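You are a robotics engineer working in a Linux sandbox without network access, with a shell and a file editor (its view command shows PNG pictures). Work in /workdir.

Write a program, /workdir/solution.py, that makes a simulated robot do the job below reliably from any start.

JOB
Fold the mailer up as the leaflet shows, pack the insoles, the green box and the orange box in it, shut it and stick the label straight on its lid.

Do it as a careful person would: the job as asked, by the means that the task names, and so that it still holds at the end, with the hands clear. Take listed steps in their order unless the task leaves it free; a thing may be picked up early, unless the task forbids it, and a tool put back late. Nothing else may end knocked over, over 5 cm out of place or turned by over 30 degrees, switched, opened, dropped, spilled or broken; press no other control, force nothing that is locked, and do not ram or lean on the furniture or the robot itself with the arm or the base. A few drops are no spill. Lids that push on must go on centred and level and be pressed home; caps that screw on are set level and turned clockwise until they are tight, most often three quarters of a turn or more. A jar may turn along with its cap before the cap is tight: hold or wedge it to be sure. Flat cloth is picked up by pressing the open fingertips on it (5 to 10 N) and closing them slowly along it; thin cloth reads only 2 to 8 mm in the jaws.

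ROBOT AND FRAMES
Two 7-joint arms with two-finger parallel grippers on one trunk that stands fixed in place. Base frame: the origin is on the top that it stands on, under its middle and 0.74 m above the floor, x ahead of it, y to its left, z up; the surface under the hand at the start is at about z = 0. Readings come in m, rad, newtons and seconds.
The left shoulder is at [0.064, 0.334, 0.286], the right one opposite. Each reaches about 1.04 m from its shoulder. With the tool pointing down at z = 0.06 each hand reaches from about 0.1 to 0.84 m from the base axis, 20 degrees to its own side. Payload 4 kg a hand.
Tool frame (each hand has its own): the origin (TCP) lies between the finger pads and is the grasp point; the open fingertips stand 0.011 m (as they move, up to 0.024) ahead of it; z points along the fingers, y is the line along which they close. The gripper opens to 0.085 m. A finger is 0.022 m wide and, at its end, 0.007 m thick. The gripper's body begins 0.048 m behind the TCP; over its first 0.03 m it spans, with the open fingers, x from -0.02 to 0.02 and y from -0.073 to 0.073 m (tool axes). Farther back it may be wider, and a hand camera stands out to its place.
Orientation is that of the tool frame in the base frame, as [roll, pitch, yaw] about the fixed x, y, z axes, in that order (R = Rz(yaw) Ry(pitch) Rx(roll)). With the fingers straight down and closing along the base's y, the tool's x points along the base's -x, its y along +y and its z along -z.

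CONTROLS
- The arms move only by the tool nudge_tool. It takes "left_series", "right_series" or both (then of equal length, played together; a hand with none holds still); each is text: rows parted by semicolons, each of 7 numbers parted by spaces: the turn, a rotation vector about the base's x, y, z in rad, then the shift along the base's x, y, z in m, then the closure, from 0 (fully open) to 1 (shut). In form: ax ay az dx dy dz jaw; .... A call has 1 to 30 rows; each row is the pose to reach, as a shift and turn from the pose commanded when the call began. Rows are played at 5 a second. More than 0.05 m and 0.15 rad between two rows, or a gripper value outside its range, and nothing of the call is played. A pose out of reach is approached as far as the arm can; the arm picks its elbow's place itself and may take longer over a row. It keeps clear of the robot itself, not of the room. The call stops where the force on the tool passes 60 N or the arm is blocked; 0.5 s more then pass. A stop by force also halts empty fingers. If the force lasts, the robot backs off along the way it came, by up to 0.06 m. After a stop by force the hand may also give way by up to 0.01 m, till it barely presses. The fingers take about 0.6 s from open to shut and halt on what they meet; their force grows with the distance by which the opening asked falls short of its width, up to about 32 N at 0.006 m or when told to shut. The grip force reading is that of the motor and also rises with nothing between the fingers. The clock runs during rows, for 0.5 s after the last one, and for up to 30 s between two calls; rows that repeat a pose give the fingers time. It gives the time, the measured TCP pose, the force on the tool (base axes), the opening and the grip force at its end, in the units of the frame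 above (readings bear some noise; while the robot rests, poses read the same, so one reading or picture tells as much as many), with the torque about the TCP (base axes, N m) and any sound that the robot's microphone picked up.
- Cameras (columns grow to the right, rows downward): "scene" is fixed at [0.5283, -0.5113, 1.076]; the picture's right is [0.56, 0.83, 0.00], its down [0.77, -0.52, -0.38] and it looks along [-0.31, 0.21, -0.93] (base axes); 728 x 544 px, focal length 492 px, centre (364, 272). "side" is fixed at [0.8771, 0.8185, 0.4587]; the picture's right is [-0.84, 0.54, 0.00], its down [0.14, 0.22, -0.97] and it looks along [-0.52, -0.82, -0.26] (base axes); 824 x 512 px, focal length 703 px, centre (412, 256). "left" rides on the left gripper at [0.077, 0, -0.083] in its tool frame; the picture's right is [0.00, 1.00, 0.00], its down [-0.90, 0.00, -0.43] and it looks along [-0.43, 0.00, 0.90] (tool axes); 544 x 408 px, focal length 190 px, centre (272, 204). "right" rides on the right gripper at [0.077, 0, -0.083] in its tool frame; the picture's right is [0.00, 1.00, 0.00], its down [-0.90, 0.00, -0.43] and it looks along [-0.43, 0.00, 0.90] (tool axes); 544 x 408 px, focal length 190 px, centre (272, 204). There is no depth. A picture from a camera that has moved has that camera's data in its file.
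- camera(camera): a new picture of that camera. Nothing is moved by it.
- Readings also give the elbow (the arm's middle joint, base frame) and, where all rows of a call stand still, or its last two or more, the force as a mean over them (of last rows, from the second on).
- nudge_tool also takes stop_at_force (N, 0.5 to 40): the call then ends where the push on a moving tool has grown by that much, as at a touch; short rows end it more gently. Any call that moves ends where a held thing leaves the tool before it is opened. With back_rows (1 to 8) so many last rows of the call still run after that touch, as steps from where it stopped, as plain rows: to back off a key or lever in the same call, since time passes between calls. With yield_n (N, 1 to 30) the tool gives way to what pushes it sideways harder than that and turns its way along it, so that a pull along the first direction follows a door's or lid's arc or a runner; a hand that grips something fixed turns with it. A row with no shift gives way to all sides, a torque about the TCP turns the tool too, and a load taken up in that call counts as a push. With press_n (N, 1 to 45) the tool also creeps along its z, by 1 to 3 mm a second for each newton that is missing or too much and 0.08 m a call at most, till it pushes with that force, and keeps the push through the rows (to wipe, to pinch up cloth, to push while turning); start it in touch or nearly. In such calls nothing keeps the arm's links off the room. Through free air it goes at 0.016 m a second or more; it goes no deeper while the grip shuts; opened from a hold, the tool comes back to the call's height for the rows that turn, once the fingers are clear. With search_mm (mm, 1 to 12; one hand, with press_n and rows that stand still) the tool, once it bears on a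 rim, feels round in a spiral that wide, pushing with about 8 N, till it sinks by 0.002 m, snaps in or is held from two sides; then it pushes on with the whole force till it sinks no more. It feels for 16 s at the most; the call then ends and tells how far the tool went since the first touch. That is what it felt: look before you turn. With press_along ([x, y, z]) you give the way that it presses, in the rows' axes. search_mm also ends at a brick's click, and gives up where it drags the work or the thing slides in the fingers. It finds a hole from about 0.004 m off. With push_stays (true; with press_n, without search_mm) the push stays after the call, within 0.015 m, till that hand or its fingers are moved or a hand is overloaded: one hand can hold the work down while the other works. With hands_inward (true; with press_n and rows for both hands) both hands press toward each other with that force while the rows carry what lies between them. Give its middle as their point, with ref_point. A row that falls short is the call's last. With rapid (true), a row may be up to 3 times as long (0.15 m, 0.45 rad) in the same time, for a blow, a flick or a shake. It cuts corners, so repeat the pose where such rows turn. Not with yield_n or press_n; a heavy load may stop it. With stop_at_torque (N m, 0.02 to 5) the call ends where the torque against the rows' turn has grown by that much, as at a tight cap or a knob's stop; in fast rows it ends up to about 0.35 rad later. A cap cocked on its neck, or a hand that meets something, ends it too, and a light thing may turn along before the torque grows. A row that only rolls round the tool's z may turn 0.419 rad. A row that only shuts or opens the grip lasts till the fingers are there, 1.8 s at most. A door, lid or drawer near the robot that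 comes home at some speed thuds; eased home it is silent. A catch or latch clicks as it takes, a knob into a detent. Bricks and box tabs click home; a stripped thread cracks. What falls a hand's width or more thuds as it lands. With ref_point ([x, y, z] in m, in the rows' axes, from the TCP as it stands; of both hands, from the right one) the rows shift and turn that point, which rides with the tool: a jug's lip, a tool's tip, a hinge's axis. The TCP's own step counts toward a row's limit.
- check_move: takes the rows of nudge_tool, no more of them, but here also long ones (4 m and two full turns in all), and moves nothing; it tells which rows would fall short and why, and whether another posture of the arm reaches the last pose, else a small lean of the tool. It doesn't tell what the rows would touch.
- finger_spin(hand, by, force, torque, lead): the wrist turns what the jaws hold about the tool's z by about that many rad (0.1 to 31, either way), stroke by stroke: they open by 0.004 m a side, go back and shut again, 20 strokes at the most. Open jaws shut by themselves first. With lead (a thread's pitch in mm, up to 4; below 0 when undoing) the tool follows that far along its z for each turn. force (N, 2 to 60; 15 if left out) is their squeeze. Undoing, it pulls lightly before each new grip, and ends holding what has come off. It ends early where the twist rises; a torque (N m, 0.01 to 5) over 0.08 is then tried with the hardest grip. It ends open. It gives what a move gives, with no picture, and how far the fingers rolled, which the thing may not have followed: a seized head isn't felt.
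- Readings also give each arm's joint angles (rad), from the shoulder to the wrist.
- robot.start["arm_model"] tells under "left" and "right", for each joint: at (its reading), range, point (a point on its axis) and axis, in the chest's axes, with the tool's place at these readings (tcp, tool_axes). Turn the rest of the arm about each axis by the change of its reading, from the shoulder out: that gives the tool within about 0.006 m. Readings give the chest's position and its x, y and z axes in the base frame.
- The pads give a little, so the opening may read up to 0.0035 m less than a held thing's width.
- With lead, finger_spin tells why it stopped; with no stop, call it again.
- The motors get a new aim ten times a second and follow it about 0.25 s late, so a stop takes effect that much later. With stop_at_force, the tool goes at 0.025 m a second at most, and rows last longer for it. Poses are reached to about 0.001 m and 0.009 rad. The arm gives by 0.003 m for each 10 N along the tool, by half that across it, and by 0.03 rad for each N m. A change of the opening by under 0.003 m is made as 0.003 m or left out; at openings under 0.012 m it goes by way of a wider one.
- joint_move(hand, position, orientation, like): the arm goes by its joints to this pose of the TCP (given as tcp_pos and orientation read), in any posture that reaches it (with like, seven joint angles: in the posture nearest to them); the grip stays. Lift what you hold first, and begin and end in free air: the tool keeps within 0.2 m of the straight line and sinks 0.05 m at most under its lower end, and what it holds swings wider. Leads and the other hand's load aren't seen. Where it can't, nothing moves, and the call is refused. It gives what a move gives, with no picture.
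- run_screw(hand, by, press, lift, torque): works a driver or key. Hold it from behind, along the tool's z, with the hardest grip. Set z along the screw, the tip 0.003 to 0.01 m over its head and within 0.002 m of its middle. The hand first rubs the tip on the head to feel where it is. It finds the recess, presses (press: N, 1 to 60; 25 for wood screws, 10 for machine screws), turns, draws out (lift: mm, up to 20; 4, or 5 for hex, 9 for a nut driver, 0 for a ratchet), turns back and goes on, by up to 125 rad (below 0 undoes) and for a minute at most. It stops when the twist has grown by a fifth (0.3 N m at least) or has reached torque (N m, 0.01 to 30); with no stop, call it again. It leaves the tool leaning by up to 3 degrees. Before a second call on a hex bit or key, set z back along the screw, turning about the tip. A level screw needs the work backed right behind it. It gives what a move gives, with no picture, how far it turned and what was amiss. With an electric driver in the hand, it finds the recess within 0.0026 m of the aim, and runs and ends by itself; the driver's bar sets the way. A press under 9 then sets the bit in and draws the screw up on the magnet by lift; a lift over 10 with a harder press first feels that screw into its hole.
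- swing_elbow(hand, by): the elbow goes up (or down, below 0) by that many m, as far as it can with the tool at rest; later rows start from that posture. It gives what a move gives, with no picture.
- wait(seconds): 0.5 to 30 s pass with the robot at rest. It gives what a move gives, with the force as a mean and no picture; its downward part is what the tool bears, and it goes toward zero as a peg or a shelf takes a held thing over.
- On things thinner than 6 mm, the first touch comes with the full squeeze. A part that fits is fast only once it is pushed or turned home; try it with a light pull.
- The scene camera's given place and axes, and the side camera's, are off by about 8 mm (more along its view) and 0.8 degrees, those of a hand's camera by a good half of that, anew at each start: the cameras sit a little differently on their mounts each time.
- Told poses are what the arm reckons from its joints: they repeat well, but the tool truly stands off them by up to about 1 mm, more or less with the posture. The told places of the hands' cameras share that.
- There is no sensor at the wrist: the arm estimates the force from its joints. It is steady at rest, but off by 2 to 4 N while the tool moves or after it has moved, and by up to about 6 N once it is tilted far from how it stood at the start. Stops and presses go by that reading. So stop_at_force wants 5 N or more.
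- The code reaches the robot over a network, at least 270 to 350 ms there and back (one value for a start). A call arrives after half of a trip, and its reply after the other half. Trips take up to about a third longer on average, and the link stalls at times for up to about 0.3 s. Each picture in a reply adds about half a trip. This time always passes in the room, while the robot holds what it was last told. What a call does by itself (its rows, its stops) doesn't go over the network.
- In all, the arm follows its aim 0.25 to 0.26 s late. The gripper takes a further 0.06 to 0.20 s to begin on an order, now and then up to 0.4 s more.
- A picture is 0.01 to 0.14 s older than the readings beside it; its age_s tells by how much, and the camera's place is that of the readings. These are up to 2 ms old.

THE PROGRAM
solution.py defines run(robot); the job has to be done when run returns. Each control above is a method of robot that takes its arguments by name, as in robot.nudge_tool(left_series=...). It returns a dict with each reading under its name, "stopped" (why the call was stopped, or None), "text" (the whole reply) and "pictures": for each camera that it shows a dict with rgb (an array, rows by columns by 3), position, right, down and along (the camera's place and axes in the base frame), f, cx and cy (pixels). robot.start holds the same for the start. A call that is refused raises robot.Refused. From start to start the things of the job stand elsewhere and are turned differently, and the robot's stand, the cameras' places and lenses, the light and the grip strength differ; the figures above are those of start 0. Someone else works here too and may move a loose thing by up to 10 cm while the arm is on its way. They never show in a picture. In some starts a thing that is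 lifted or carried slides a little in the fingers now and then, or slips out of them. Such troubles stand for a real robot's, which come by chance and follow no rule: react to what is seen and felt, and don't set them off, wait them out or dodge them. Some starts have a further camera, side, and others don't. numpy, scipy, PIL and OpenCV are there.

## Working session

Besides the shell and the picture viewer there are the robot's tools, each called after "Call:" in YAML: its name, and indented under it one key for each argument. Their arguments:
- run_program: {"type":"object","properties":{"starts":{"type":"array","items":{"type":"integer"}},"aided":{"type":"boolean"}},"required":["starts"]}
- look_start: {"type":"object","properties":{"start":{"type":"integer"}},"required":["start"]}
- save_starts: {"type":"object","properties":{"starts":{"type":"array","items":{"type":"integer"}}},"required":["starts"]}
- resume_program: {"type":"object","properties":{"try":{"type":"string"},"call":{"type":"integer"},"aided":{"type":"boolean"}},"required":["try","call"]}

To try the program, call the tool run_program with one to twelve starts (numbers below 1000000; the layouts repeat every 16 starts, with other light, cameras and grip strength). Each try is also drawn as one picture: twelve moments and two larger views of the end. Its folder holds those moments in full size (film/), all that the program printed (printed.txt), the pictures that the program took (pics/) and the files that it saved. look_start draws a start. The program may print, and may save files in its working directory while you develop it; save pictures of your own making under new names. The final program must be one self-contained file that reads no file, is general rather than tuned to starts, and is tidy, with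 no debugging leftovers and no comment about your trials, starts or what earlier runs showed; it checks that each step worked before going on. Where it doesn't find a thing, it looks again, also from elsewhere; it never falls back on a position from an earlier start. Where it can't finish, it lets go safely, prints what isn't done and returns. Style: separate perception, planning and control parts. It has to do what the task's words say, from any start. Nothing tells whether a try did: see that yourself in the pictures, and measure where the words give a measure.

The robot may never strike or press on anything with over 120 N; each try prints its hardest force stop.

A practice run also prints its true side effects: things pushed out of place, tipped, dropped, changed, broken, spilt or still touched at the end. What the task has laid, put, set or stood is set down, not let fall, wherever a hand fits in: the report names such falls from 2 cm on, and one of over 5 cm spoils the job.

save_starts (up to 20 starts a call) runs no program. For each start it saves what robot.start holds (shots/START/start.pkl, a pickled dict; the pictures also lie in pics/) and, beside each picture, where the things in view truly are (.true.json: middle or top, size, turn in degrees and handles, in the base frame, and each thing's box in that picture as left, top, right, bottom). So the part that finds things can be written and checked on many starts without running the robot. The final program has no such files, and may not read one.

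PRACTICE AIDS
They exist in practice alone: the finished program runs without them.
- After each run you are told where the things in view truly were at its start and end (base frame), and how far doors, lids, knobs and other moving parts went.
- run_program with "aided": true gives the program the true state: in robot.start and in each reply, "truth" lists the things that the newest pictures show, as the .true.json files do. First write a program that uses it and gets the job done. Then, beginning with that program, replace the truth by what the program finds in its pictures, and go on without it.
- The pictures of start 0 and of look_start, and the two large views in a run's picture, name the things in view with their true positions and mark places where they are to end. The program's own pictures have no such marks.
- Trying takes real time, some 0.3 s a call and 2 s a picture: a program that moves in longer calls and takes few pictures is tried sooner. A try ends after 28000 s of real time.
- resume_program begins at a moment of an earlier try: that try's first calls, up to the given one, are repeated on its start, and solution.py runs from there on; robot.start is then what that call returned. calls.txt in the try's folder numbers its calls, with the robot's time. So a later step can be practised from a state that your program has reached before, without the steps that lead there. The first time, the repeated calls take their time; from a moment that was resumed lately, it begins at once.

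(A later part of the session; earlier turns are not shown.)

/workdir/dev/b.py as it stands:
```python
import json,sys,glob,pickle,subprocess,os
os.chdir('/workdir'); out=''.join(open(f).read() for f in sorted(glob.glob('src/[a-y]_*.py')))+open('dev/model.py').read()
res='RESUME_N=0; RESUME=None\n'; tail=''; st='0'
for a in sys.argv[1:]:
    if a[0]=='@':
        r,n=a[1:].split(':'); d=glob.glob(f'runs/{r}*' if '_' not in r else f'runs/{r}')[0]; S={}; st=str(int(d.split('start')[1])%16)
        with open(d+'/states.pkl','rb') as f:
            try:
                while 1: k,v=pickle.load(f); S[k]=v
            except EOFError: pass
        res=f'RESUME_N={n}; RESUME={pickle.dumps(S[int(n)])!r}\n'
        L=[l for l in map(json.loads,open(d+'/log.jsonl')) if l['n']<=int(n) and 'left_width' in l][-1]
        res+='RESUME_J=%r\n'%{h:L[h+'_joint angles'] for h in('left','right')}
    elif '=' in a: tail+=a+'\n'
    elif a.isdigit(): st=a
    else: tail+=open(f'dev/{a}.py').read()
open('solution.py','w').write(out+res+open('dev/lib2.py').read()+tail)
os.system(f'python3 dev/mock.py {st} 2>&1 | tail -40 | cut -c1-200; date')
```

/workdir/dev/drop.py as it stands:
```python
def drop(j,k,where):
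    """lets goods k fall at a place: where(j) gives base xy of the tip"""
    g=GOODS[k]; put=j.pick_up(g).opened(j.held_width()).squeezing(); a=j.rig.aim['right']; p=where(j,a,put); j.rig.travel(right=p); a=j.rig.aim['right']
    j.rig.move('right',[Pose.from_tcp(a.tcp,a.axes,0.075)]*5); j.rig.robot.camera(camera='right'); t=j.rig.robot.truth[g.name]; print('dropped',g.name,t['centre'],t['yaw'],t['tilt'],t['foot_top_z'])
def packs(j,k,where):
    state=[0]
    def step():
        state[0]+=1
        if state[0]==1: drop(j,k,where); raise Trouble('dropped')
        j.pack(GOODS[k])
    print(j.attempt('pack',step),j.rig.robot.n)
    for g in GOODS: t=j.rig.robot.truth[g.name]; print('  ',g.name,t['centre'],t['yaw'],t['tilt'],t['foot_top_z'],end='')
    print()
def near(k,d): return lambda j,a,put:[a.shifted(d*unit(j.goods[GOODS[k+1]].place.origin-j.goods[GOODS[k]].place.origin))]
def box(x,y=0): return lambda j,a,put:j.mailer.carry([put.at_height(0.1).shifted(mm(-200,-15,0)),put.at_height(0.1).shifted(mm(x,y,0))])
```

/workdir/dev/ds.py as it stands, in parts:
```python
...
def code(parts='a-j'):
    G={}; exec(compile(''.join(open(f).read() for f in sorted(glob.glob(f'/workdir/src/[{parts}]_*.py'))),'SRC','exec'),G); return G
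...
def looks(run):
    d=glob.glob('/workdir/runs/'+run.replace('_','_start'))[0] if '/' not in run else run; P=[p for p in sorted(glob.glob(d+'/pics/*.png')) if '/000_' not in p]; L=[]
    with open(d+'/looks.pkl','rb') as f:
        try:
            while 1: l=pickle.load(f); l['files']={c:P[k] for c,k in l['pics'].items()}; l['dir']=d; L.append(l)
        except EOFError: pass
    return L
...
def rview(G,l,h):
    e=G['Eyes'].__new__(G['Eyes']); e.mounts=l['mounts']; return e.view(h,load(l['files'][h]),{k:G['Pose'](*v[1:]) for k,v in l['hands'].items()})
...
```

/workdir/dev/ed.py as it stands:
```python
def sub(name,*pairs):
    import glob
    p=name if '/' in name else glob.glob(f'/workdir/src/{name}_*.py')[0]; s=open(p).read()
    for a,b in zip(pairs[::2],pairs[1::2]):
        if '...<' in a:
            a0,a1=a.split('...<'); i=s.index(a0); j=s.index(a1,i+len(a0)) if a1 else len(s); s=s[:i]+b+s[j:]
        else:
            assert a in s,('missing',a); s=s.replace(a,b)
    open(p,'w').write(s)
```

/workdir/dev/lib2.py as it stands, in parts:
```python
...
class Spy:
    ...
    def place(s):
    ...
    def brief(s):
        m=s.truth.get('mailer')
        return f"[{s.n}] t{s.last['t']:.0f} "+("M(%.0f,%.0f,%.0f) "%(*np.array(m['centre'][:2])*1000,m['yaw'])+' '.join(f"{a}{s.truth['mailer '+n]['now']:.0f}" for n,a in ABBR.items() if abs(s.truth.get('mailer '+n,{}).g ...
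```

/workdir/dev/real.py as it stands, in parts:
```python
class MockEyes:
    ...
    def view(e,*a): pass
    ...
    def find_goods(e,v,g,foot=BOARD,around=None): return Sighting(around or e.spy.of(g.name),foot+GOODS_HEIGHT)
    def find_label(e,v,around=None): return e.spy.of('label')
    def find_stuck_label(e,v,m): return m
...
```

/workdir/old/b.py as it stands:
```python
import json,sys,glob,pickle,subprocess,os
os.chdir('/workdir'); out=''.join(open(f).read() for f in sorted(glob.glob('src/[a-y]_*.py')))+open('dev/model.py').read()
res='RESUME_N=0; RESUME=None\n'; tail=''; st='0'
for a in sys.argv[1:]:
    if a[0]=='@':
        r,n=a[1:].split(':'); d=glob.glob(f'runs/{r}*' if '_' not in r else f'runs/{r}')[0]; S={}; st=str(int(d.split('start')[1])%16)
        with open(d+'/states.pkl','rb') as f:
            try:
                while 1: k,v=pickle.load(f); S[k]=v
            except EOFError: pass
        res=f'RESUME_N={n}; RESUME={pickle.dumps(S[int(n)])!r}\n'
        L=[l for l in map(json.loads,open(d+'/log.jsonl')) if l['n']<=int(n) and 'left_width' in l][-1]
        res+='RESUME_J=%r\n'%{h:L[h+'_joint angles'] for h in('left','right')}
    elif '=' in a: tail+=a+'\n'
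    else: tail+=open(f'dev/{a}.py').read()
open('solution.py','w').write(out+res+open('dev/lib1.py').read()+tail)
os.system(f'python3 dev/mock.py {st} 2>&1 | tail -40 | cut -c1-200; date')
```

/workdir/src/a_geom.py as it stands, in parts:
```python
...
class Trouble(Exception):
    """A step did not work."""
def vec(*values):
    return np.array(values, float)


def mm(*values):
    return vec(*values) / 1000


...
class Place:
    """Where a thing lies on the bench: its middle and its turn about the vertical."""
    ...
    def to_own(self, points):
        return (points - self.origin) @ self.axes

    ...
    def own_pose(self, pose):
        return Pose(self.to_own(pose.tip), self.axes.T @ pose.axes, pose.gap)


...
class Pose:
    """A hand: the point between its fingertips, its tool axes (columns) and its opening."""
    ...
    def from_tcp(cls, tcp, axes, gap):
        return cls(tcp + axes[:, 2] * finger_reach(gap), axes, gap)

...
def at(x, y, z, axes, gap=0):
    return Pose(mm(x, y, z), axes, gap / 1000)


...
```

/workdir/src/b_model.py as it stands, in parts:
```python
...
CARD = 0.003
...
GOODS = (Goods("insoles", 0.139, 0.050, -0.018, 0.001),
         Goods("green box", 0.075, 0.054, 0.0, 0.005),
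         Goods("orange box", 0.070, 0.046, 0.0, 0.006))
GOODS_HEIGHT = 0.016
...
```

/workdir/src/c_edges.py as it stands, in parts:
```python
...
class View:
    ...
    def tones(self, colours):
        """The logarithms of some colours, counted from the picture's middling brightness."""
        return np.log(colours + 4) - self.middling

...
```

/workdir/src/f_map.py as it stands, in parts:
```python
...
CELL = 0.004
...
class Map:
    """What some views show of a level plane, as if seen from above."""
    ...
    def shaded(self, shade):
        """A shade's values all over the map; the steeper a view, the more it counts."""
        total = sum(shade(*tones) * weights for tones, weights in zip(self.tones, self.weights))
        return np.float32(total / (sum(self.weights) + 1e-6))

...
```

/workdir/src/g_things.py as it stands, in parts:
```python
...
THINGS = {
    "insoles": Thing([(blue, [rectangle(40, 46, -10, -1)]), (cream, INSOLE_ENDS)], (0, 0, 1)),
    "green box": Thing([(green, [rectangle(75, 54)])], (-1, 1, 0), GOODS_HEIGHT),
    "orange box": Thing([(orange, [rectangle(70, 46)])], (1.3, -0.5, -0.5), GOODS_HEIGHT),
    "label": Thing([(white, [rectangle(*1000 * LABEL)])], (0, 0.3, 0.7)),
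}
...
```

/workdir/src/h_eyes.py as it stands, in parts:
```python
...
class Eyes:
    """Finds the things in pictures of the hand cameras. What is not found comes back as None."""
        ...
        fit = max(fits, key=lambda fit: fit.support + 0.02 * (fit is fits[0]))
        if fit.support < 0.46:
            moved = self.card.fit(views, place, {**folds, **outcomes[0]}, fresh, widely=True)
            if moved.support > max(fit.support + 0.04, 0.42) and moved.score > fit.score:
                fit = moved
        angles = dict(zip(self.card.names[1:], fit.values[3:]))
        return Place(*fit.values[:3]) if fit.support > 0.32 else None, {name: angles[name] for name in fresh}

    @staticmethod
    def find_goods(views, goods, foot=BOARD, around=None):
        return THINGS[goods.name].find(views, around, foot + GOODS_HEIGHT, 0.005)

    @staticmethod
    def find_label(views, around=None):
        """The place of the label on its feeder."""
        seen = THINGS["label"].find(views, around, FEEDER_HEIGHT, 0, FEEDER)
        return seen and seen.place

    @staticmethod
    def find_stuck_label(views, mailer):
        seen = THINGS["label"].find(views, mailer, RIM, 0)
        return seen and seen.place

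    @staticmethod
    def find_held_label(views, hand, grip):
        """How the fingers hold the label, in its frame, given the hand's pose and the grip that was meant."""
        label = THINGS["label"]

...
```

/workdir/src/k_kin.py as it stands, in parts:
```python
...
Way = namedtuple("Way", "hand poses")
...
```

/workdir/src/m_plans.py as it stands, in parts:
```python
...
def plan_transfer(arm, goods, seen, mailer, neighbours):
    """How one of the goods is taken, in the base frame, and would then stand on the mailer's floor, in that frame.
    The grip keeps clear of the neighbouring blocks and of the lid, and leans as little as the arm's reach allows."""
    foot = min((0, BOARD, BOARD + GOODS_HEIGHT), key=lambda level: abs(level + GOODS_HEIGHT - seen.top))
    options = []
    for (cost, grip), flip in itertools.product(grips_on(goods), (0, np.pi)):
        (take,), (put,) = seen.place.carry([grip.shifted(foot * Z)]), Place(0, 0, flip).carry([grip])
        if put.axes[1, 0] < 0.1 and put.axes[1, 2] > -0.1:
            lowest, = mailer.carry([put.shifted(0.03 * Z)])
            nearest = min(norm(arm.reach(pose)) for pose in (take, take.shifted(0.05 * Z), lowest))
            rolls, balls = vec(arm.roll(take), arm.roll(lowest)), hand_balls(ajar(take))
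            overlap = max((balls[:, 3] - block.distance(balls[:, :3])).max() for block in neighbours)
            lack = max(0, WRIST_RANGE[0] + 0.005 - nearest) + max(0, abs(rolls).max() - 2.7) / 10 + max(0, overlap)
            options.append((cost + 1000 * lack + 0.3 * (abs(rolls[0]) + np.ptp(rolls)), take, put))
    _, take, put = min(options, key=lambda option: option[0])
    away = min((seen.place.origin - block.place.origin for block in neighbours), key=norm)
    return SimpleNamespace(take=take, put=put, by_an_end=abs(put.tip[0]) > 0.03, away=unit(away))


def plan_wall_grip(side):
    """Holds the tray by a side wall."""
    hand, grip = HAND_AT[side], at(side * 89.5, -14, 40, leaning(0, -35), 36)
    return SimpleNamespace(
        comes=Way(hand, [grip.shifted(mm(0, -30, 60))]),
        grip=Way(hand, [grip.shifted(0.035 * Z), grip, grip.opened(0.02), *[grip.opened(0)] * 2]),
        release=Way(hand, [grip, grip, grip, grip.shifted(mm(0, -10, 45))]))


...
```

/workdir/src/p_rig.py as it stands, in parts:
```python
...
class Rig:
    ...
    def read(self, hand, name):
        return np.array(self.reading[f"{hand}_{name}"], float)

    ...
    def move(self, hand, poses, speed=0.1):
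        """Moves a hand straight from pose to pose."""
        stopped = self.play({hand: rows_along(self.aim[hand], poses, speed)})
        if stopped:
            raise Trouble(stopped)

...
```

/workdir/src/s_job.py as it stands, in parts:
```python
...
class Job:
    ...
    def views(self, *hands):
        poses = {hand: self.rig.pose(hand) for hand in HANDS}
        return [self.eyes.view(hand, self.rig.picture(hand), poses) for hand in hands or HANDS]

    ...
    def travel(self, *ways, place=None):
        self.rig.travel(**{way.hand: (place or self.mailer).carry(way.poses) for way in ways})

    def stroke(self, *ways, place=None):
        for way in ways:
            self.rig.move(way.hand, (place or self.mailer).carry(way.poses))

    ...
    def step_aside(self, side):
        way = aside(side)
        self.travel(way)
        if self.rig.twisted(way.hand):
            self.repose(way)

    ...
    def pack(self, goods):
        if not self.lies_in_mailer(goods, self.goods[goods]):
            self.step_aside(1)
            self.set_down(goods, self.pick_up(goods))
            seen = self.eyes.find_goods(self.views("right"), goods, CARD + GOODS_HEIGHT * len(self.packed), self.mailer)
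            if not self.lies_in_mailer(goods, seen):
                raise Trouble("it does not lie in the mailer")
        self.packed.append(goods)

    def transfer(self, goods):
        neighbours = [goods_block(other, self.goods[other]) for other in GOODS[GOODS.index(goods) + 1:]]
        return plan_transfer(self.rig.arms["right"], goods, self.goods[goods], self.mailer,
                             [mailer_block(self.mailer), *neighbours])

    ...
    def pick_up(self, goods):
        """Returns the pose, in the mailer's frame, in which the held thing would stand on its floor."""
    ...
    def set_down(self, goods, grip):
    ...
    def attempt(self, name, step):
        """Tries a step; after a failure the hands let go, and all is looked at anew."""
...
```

```bash
cd /workdir && PYTHONPATH=dev python3 - <<'E'
from ed import sub
sub('h',"    @staticmethod\n    def find_label(",'''    @staticmethod
    def lies_in_mailer(views, goods, foot, mailer):
        """Whether the main colour of one of the goods shows well inside the mailer's walls, however it leans."""
        plane = Map(views, foot + GOODS_HEIGHT, mailer, (0.13, 0.13))
        shade, _ = THINGS[goods.name].pattern[0]
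        points = mailer.to_own(plane.points[plane.shaded(shade) > 0.5])[:, :2]
        points = points[np.all(abs(points) < mm(115, 50), axis=1)]
        room = mm(100, 58) - vec(goods.length, goods.width) / 2
        return len(points) * CELL ** 2 > 0.025 ** 2 and np.all(abs(points.mean(axis=0)) < room)

    @staticmethod
    def find_label(''')
sub('s',"    def lies_in_mailer(self...<    def transfer(",'''    def lies_in_mailer(self, goods):
        return self.eyes.lies_in_mailer(self.views("right"), goods, CARD + GOODS_HEIGHT * len(self.packed), self.mailer)

    def pack(self, goods):
        self.step_aside(1)
        self.set_down(goods, self.pick_up(goods))
        if not self.lies_in_mailer(goods):
            self.stroke(sweep_rim(self.mailer.own_pose(self.rig.aim["right"]).axes))
            if not self.lies_in_mailer(goods):
                raise Trouble("it does not lie in the mailer")
        self.packed.append(goods)

''')
sub('m',"options.append((cost + 1000 * lack + 0.3 * (abs(rolls[0]) + np.ptp(rolls)), take, put))\n    _, take, put = min(options, key=lambda option: option[0])\n",
'''options.append((cost + 1000 * lack + 0.3 * (abs(rolls[0]) + np.ptp(rolls)), overlap, take, put))
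    _, overlap, take, put = min(options, key=lambda option: option[0])
    if overlap > 0.015:
        raise Trouble("there is no room to grip it")
''',"def plan_wall_grip(",'''def sweep_rim(axes):
    """Pushes in what has fallen on the side wall, and ends with the mailer's inside in view."""
    return Way("right", [at(0, 0, 140, axes), at(-175, -15, 140, axes), at(-175, -15, 70, axes), 0.05,
                         at(-120, 0, 70, axes), at(-45, 0, 70, axes), 0.1, at(0, 0, 110, axes, 70)])


def plan_wall_grip(''')
sub('dev/real.py',"    def find_label(e,v","    def lies_in_mailer(e,*a): return True\n    def find_label(e,v")
E
cd dev; cat > o10.py <<'E'
from ds import *
src=open('/workdir/src/h_eyes.py').read()
G=code('a-g'); exec(src.replace("        return len(points) * CELL","        print('%s %.0f(%.0f,%.0f)'%(goods.name[0],np.sqrt(len(points))*4,*(points.sum(0)/max(len(points),1)*1e3)),end=' ')\n        return len(points) * CELL"),G); globals().update({k:v for k,v in G.items() if not k.startswith('__')})
for d in sorted(glob.glob('/workdir/runs/06[24]_*')):
    for l in looks(d):
        g=[g for g in GOODS if g.name==l['kind']]
        if g and l['tag']=='set_down':
            r=Eyes.lies_in_mailer([rview(G,l,'right')],g[0],l['args'][0],Place(*l['args'][1][1:])); print('' if r else 'NO',end='')
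            k=GOODS.index(g[0])
            if k<2 and Eyes.lies_in_mailer([rview(G,l,'right')],GOODS[k+1],l['args'][0]+.016,Place(*l['args'][1][1:])): print('FALSE',end='')
            print('|',end='')
    print()
E
python3 o10.py
```

```text
i 42(9,0) g 0(0,0) |g 64(2,1) o 0(0,0) |o 60(2,-1) |
i 41(10,-0) g 0(0,0) |g 65(1,-0) o 15(91,-13) |o 61(6,-2) |
i 41(9,1) g 0(0,0) |g 64(1,0) o 27(85,-5) |o 65(15,-2) |
i 42(9,1) g 0(0,0) |g 65(4,2) o 34(61,-12) FALSE|o 64(13,-3) |
i 42(6,-0) g 0(0,0) |g 63(2,3) o 0(0,0) |o 56(1,0) |
i 43(10,2) g 0(0,0) |g 65(3,1) o 0(0,0) |o 56(3,1) |
i 41(10,0) g 0(0,0) |g 65(4,1) o 4(107,-45) |o 59(2,-0) |
i 41(-10,-1) g 0(0,0) |g 64(1,1) o 11(90,-3) |o 60(3,0) |
i 43(8,2) g 0(0,0) |g 66(-3,0) o 0(0,0) |o 59(-2,-0) |
i 40(-10,-3) g 0(0,0) |g 63(2,-3) o 26(79,-11) |o 65(14,-2) |
i 43(10,0) g 0(0,0) |g 64(2,-1) o 0(0,0) |o 57(2,-0) |
i 41(10,2) g 0(0,0) |g 65(2,-1) o 0(0,0) |o 58(2,-0) |
i 0(0,0) NOg 0(0,0) |i 42(-9,-2) g 0(0,0) |g 64(3,1) o 0(0,0) |o 58(-1,-1) |
i 43(7,2) g 0(0,0) |g 65(2,-1) o 0(0,0) |o 57(1,-0) |
i 40(8,0) g 0(0,0) |g 63(3,-0) o 0(0,0) |o 59(2,-0) |
```

```bash
cd /workdir/dev; cat > o11.py <<'E'
from ds import *
G=code('a-h'); globals().update({k:v for k,v in G.items() if not k.startswith('__')})
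for d in sorted(glob.glob('/workdir/runs/06[24]_*')):
    for l in looks(d):
        if l['kind'] in('green box','orange box') and l['tag']=='set_down':
            M=Place(*l['args'][1][1:]); p=Map([rview(G,l,'right')],.051,M,(.13,.13)); own=M.to_own(p.points); m=(p.shaded(orange)>.5)&np.all(abs(own[...,:2])<(mm(115,50) if l['kind'][0]=='g' else mm(32,20)),axis=-1)
            if m.sum()>3: print(l['kind'][0],np.percentile(p.tones[0][0][m],[10,50,90]).round(1),end=' ')
E
python3 o11.py
```

```text
o [0.5 0.6 0.7] g [0.7 0.7 0.7] o [0.5 0.7 0.8] g [0.6 0.7 0.8] o [0.5 0.8 1. ] g [0.5 0.7 0.7] o [0.3 0.5 0.6] o [0.3 0.5 0.7] o [0.2 0.4 0.6] o [0.3 0.5 0.7] g [0.4 0.4 0.5] o [0.4 0.6 0.7] o [0.5 0.7 0.9] g [0.4 0.5 0.6] o [0.4 0.6 0.8] o [0.3 0.4 0.6] o [0.3 0.5 0.7] o [0.4 0.6 0.8] o [0.2 0.5 0.8] o [0.4 0.6 0.8] 
```

```bash
cd /workdir && sed -i 's/plane.shaded(shade) > 0.5\]/plane.shaded(shade) > 0.9]/' src/h_eyes.py && cd dev && python3 o10.py
```

```text
i 40(9,-0) g 0(0,0) |g 62(2,1) o 0(0,0) |o 58(2,-0) |
i 40(9,-0) g 0(0,0) |g 62(1,0) o 0(0,0) |o 58(2,-1) |
i 40(9,2) g 0(0,0) |g 62(1,1) o 7(92,-43) |o 59(1,-1) |
i 40(8,1) g 0(0,0) |g 63(4,2) o 16(79,-14) |o 56(1,1) |
i 39(7,0) g 0(0,0) |g 61(2,3) o 0(0,0) |o 55(1,1) |
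i 41(9,2) g 0(0,0) |g 64(3,1) o 0(0,0) |o 54(4,1) |
i 39(9,1) g 0(0,0) |g 63(4,2) o 0(0,0) |o 57(3,1) |
i 40(-10,-1) g 0(0,0) |g 62(2,0) o 0(0,0) |o 57(-1,0) |
i 42(8,2) g 0(0,0) |g 64(-3,0) o 0(0,0) |o 57(-3,-0) |
i 39(-10,-3) g 0(0,0) |g 61(2,-3) o 0(0,0) |o 57(1,-1) |
i 42(11,1) g 0(0,0) |g 61(2,-1) o 0(0,0) |o 55(2,-0) |
i 40(10,2) g 0(0,0) |g 63(2,-0) o 0(0,0) |o 56(2,0) |
i 0(0,0) NOg 0(0,0) |i 41(-9,-2) g 0(0,0) |g 62(3,1) o 0(0,0) |o 57(-1,-1) |
i 41(7,2) g 0(0,0) |g 63(2,-1) o 0(0,0) |o 55(1,0) |
i 39(8,1) g 0(0,0) |g 62(3,0) o 0(0,0) |o 58(2,0) |
```

```bash
cd /workdir && sed -i 's/CELL \*\* 2 > 0.025 \*\* 2/CELL ** 2 > 0.028 ** 2/' src/h_eyes.py && cat >> dev/drop.py <<'E'
def rim(j,k,x):
    old=j.follow; g=GOODS[k]
    def f(h):
        j.follow=old; a=j.mailer.own_pose(j.rig.aim['right']); j.travel(Way('right',[Pose(mm(x,0,100),a.axes,0)])); a=j.rig.aim['right']
        j.rig.move('right',[Pose.from_tcp(a.tcp,a.axes,0.075)]*5); j.rig.robot.camera(camera='right'); t=j.rig.robot.truth[g.name]; print('dropped',g.name,j.mailer.to_own(vec(*t['centre'])),t['yaw'],t['tilt'],t['foot_top_z'])
    j.follow=f; print(j.attempt('pack',partial(j.pack,g)),j.rig.robot.brief()[:30])
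    for g in GOODS[:k+1]: t=j.rig.robot.truth[g.name]; print('  ',g.name,j.rig.robot.place().to_own(vec(*t['centre'])),t['yaw'],t['tilt'],t['foot_top_z'],end='')
    print()
E
python3 dev/b.py real drop @064_start100001:160 FROM=20 'DO="rim(j,0,-60); rim(j,1,-85); rim(j,2,-105)"' | tail -2
```

```text
mock ok, t 89
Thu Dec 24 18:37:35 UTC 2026
```

Call:
resume_program:
  try: "064_start100001"
  call: 160
  aided: true

```text
start 100001: the program ran to its end; ended at 606 s after 98 calls; force stops 0; side effects: none; picture: runs/067_start100001/film.png
truly, at the start (base frame, m): mailer middle [0.157, -0.172, 0.002], turned 106.0 degrees; insoles middle [0.182, -0.628, 0.017], turned -173.0 degrees; mailer inside top [0.153, -0.173, 0.003], turned 106.0 degrees; green box middle [0.173, -0.548, 0.017], turned -173.0 degrees; orange box middle [0.163, -0.463, 0.017], turned -173.0 degrees; label middle [0.107, 0.163, 0.075], turned 62.0 degrees; work t-shirt middle [-0.102, -0.782, 0.048], its own corners (two of the hem, then the upper outer ends) [[-0.111, -0.688, 0.008], [-0.083, -0.792, 0.006], [-0.231, -0.701, 0.016], [-0.043, -0.713, 0.005]], the middle of its top edge [-0.135, -0.892, 0.008], 12% lying open; goods board middle [0.173, -0.553, 0.005], turned -173.0 degrees; laundry tub middle [-0.125, -0.79, 0.043], turned -180.0 degrees
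truly, at the end (base frame, m): mailer middle [0.252, -0.157, 0.002], turned 94.0 degrees; insoles middle [0.253, -0.173, 0.011], turned -76.0 degrees; mailer inside top [0.248, -0.157, 0.003], turned 94.0 degrees; green box middle [0.254, -0.171, 0.027], turned 93.0 degrees; orange box middle [0.252, -0.152, 0.043], turned -86.0 degrees; label middle [0.107, 0.163, 0.075], turned 62.0 degrees; mailer lid middle [0.183, -0.162, 0.106], turned to -24.4 degrees (shut 90.0, open 0.0); mailer right wall top middle [0.245, -0.067, 0.063], turned to 87.8 degrees (shut 90.0, open 0.0); mailer tuck flap middle [0.16, -0.164, 0.175], turned to 19.3 degrees (shut 90.0, open 0.0); mailer front wall middle [0.301, -0.153, 0.032], turned to 90.1 degrees (shut 90.0, open 0.0); mailer back wall middle [0.203, -0.16, 0.032], turned to 89.4 degrees (shut 90.0, open 0.0); mailer right lid wing middle [0.179, -0.058, 0.107], turned to 11.0 degrees (shut 90.0, open 0.0); mailer left wall top middle [0.259, -0.247, 0.062], turned to 91.8 degrees (shut 90.0, open 0.0); mailer right inner wall middle [0.246, -0.071, 0.033], turned to 91.5 degrees (shut 90.0, open 0.0); mailer right outer wall middle [0.245, -0.064, 0.032], turned to 89.5 degrees (shut 90.0, open 0.0); mailer left inner wall middle [0.258, -0.243, 0.033], turned to 87.5 degrees (shut 90.0, open 0.0)
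truly, parts that move: mailer left wall top turns from 90 (shut) to 0 (open) degrees: 91.9 at the start, 91.8 to 91.9 on the way, 91.8 at the end; mailer right wall top turns from 90 (shut) to 0 (open) degrees: 87.8 at the start, 87.8 to 87.8 on the way, 87.8 at the end; mailer left outer wall turns from 90 (shut) to 0 (open) degrees: 89.5 at the start, 89.5 to 89.5 on the way, 89.5 at the end; mailer left inner wall turns from 90 (shut) to 0 (open) degrees: 87.4 at the start, 87.4 to 87.5 on the way, 87.5 at the end; mailer right outer wall turns from 90 (shut) to 0 (open) degrees: 89.5 at the start, 89.5 to 89.5 on the way, 89.5 at the end; mailer right lid wing turns from 90 (shut) to 0 (open) degrees: 11 at the start, 11 to 11 on the way, 11 at the end; mailer right inner wall turns from 90 (shut) to 0 (open) degrees: 91.5 at the start, 91.5 to 91.5 on the way, 91.5 at the end; mailer left lid wing turns from 90 (shut) to 0 (open) degrees: 0.2 at the start, 0.2 to 0.2 on the way, 0.2 at the end
dropped insoles [-0.0554  0.0001  0.051 ] -82.0 36 [0.002, 0.099]
True [182] t459 M(253,-157,94) F90 
   insoles [-0.016   0.0001  0.011 ] -77.0 0 [0.003, 0.019]
dropped green box [-0.0134 -0.0013  0.027 ] 93.0 180 [0.019, 0.035]
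True [201] t494 M(253,-157,94) F90 
   insoles [-0.016   0.0001  0.011 ] -76.0 0 [0.003, 0.019]   green box [-0.014 -0.     0.027] 93.0 180 [0.019, 0.035]
dropped orange box [-0.1617 -0.0026  0.008 ] 95.0 180 [0.0, 0.016]
While trying to pack: it does not lie in the mailer
True [258] t606 M(252,-157,94) F90 
   insoles [-0.0163  0.0002  0.011 ] -76.0 0 [0.003, 0.019]   green box [-0.0144 -0.001   0.027 ] 93.0 180 [0.019, 0.035]   orange box [ 0.0047 -0.0004  0.043 ] -86.0 180 [0.035, 0.051]
[258] t606 M(252,-157,94) F90 B89 L-24 K19 Ef+89 Eb+89 O+90 T+88 I+92 W+11 Ef-89 Eb-89 O-90 T-92 I-88
minsup 0.59 maxerr [0.4 0.9 0.3]
```

```bash
cd /workdir && wc -l src/*.py && cat dev/b.py
```

```text
  162 src/a_geom.py
   96 src/b_model.py
  192 src/c_edges.py
   29 src/d_mount.py
   88 src/e_card.py
   98 src/f_map.py
   51 src/g_things.py
   83 src/h_eyes.py
  172 src/k_kin.py
  425 src/m_plans.py
  122 src/p_rig.py
  472 src/s_job.py
 1990 total
import json,sys,glob,pickle,subprocess,os
os.chdir('/workdir'); out=''.join(open(f).read() for f in sorted(glob.glob('src/[a-y]_*.py')))+open('dev/model.py').read()
res='RESUME_N=0; RESUME=None\n'; tail=''; st='0'
for a in sys.argv[1:]:
    if a[0]=='@':
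        r,n=a[1:].split(':'); d=glob.glob(f'runs/{r}*' if '_' not in r else f'runs/{r}')[0]; S={}; st=str(int(d.split('start')[1])%16)
        with open(d+'/states.pkl','rb') as f:
            try:
                while 1: k,v=pickle.load(f); S[k]=v
            except EOFError: pass
        res=f'RESUME_N={n}; RESUME={pickle.dumps(S[int(n)])!r}\n'
        L=[l for l in map(json.loads,open(d+'/log.jsonl')) if l['n']<=int(n) and 'left_width' in l][-1]
        res+='RESUME_J=%r\n'%{h:L[h+'_joint angles'] for h in('left','right')}
    elif '=' in a: tail+=a+'\n'
    elif a.isdigit(): st=a
    else: tail+=open(f'dev/{a}.py').read()
open('solution.py','w').write(out+res+open('dev/lib2.py').read()+tail)
os.system(f'python3 dev/mock.py {st} 2>&1 | tail -40 | cut -c1-200; date')
```

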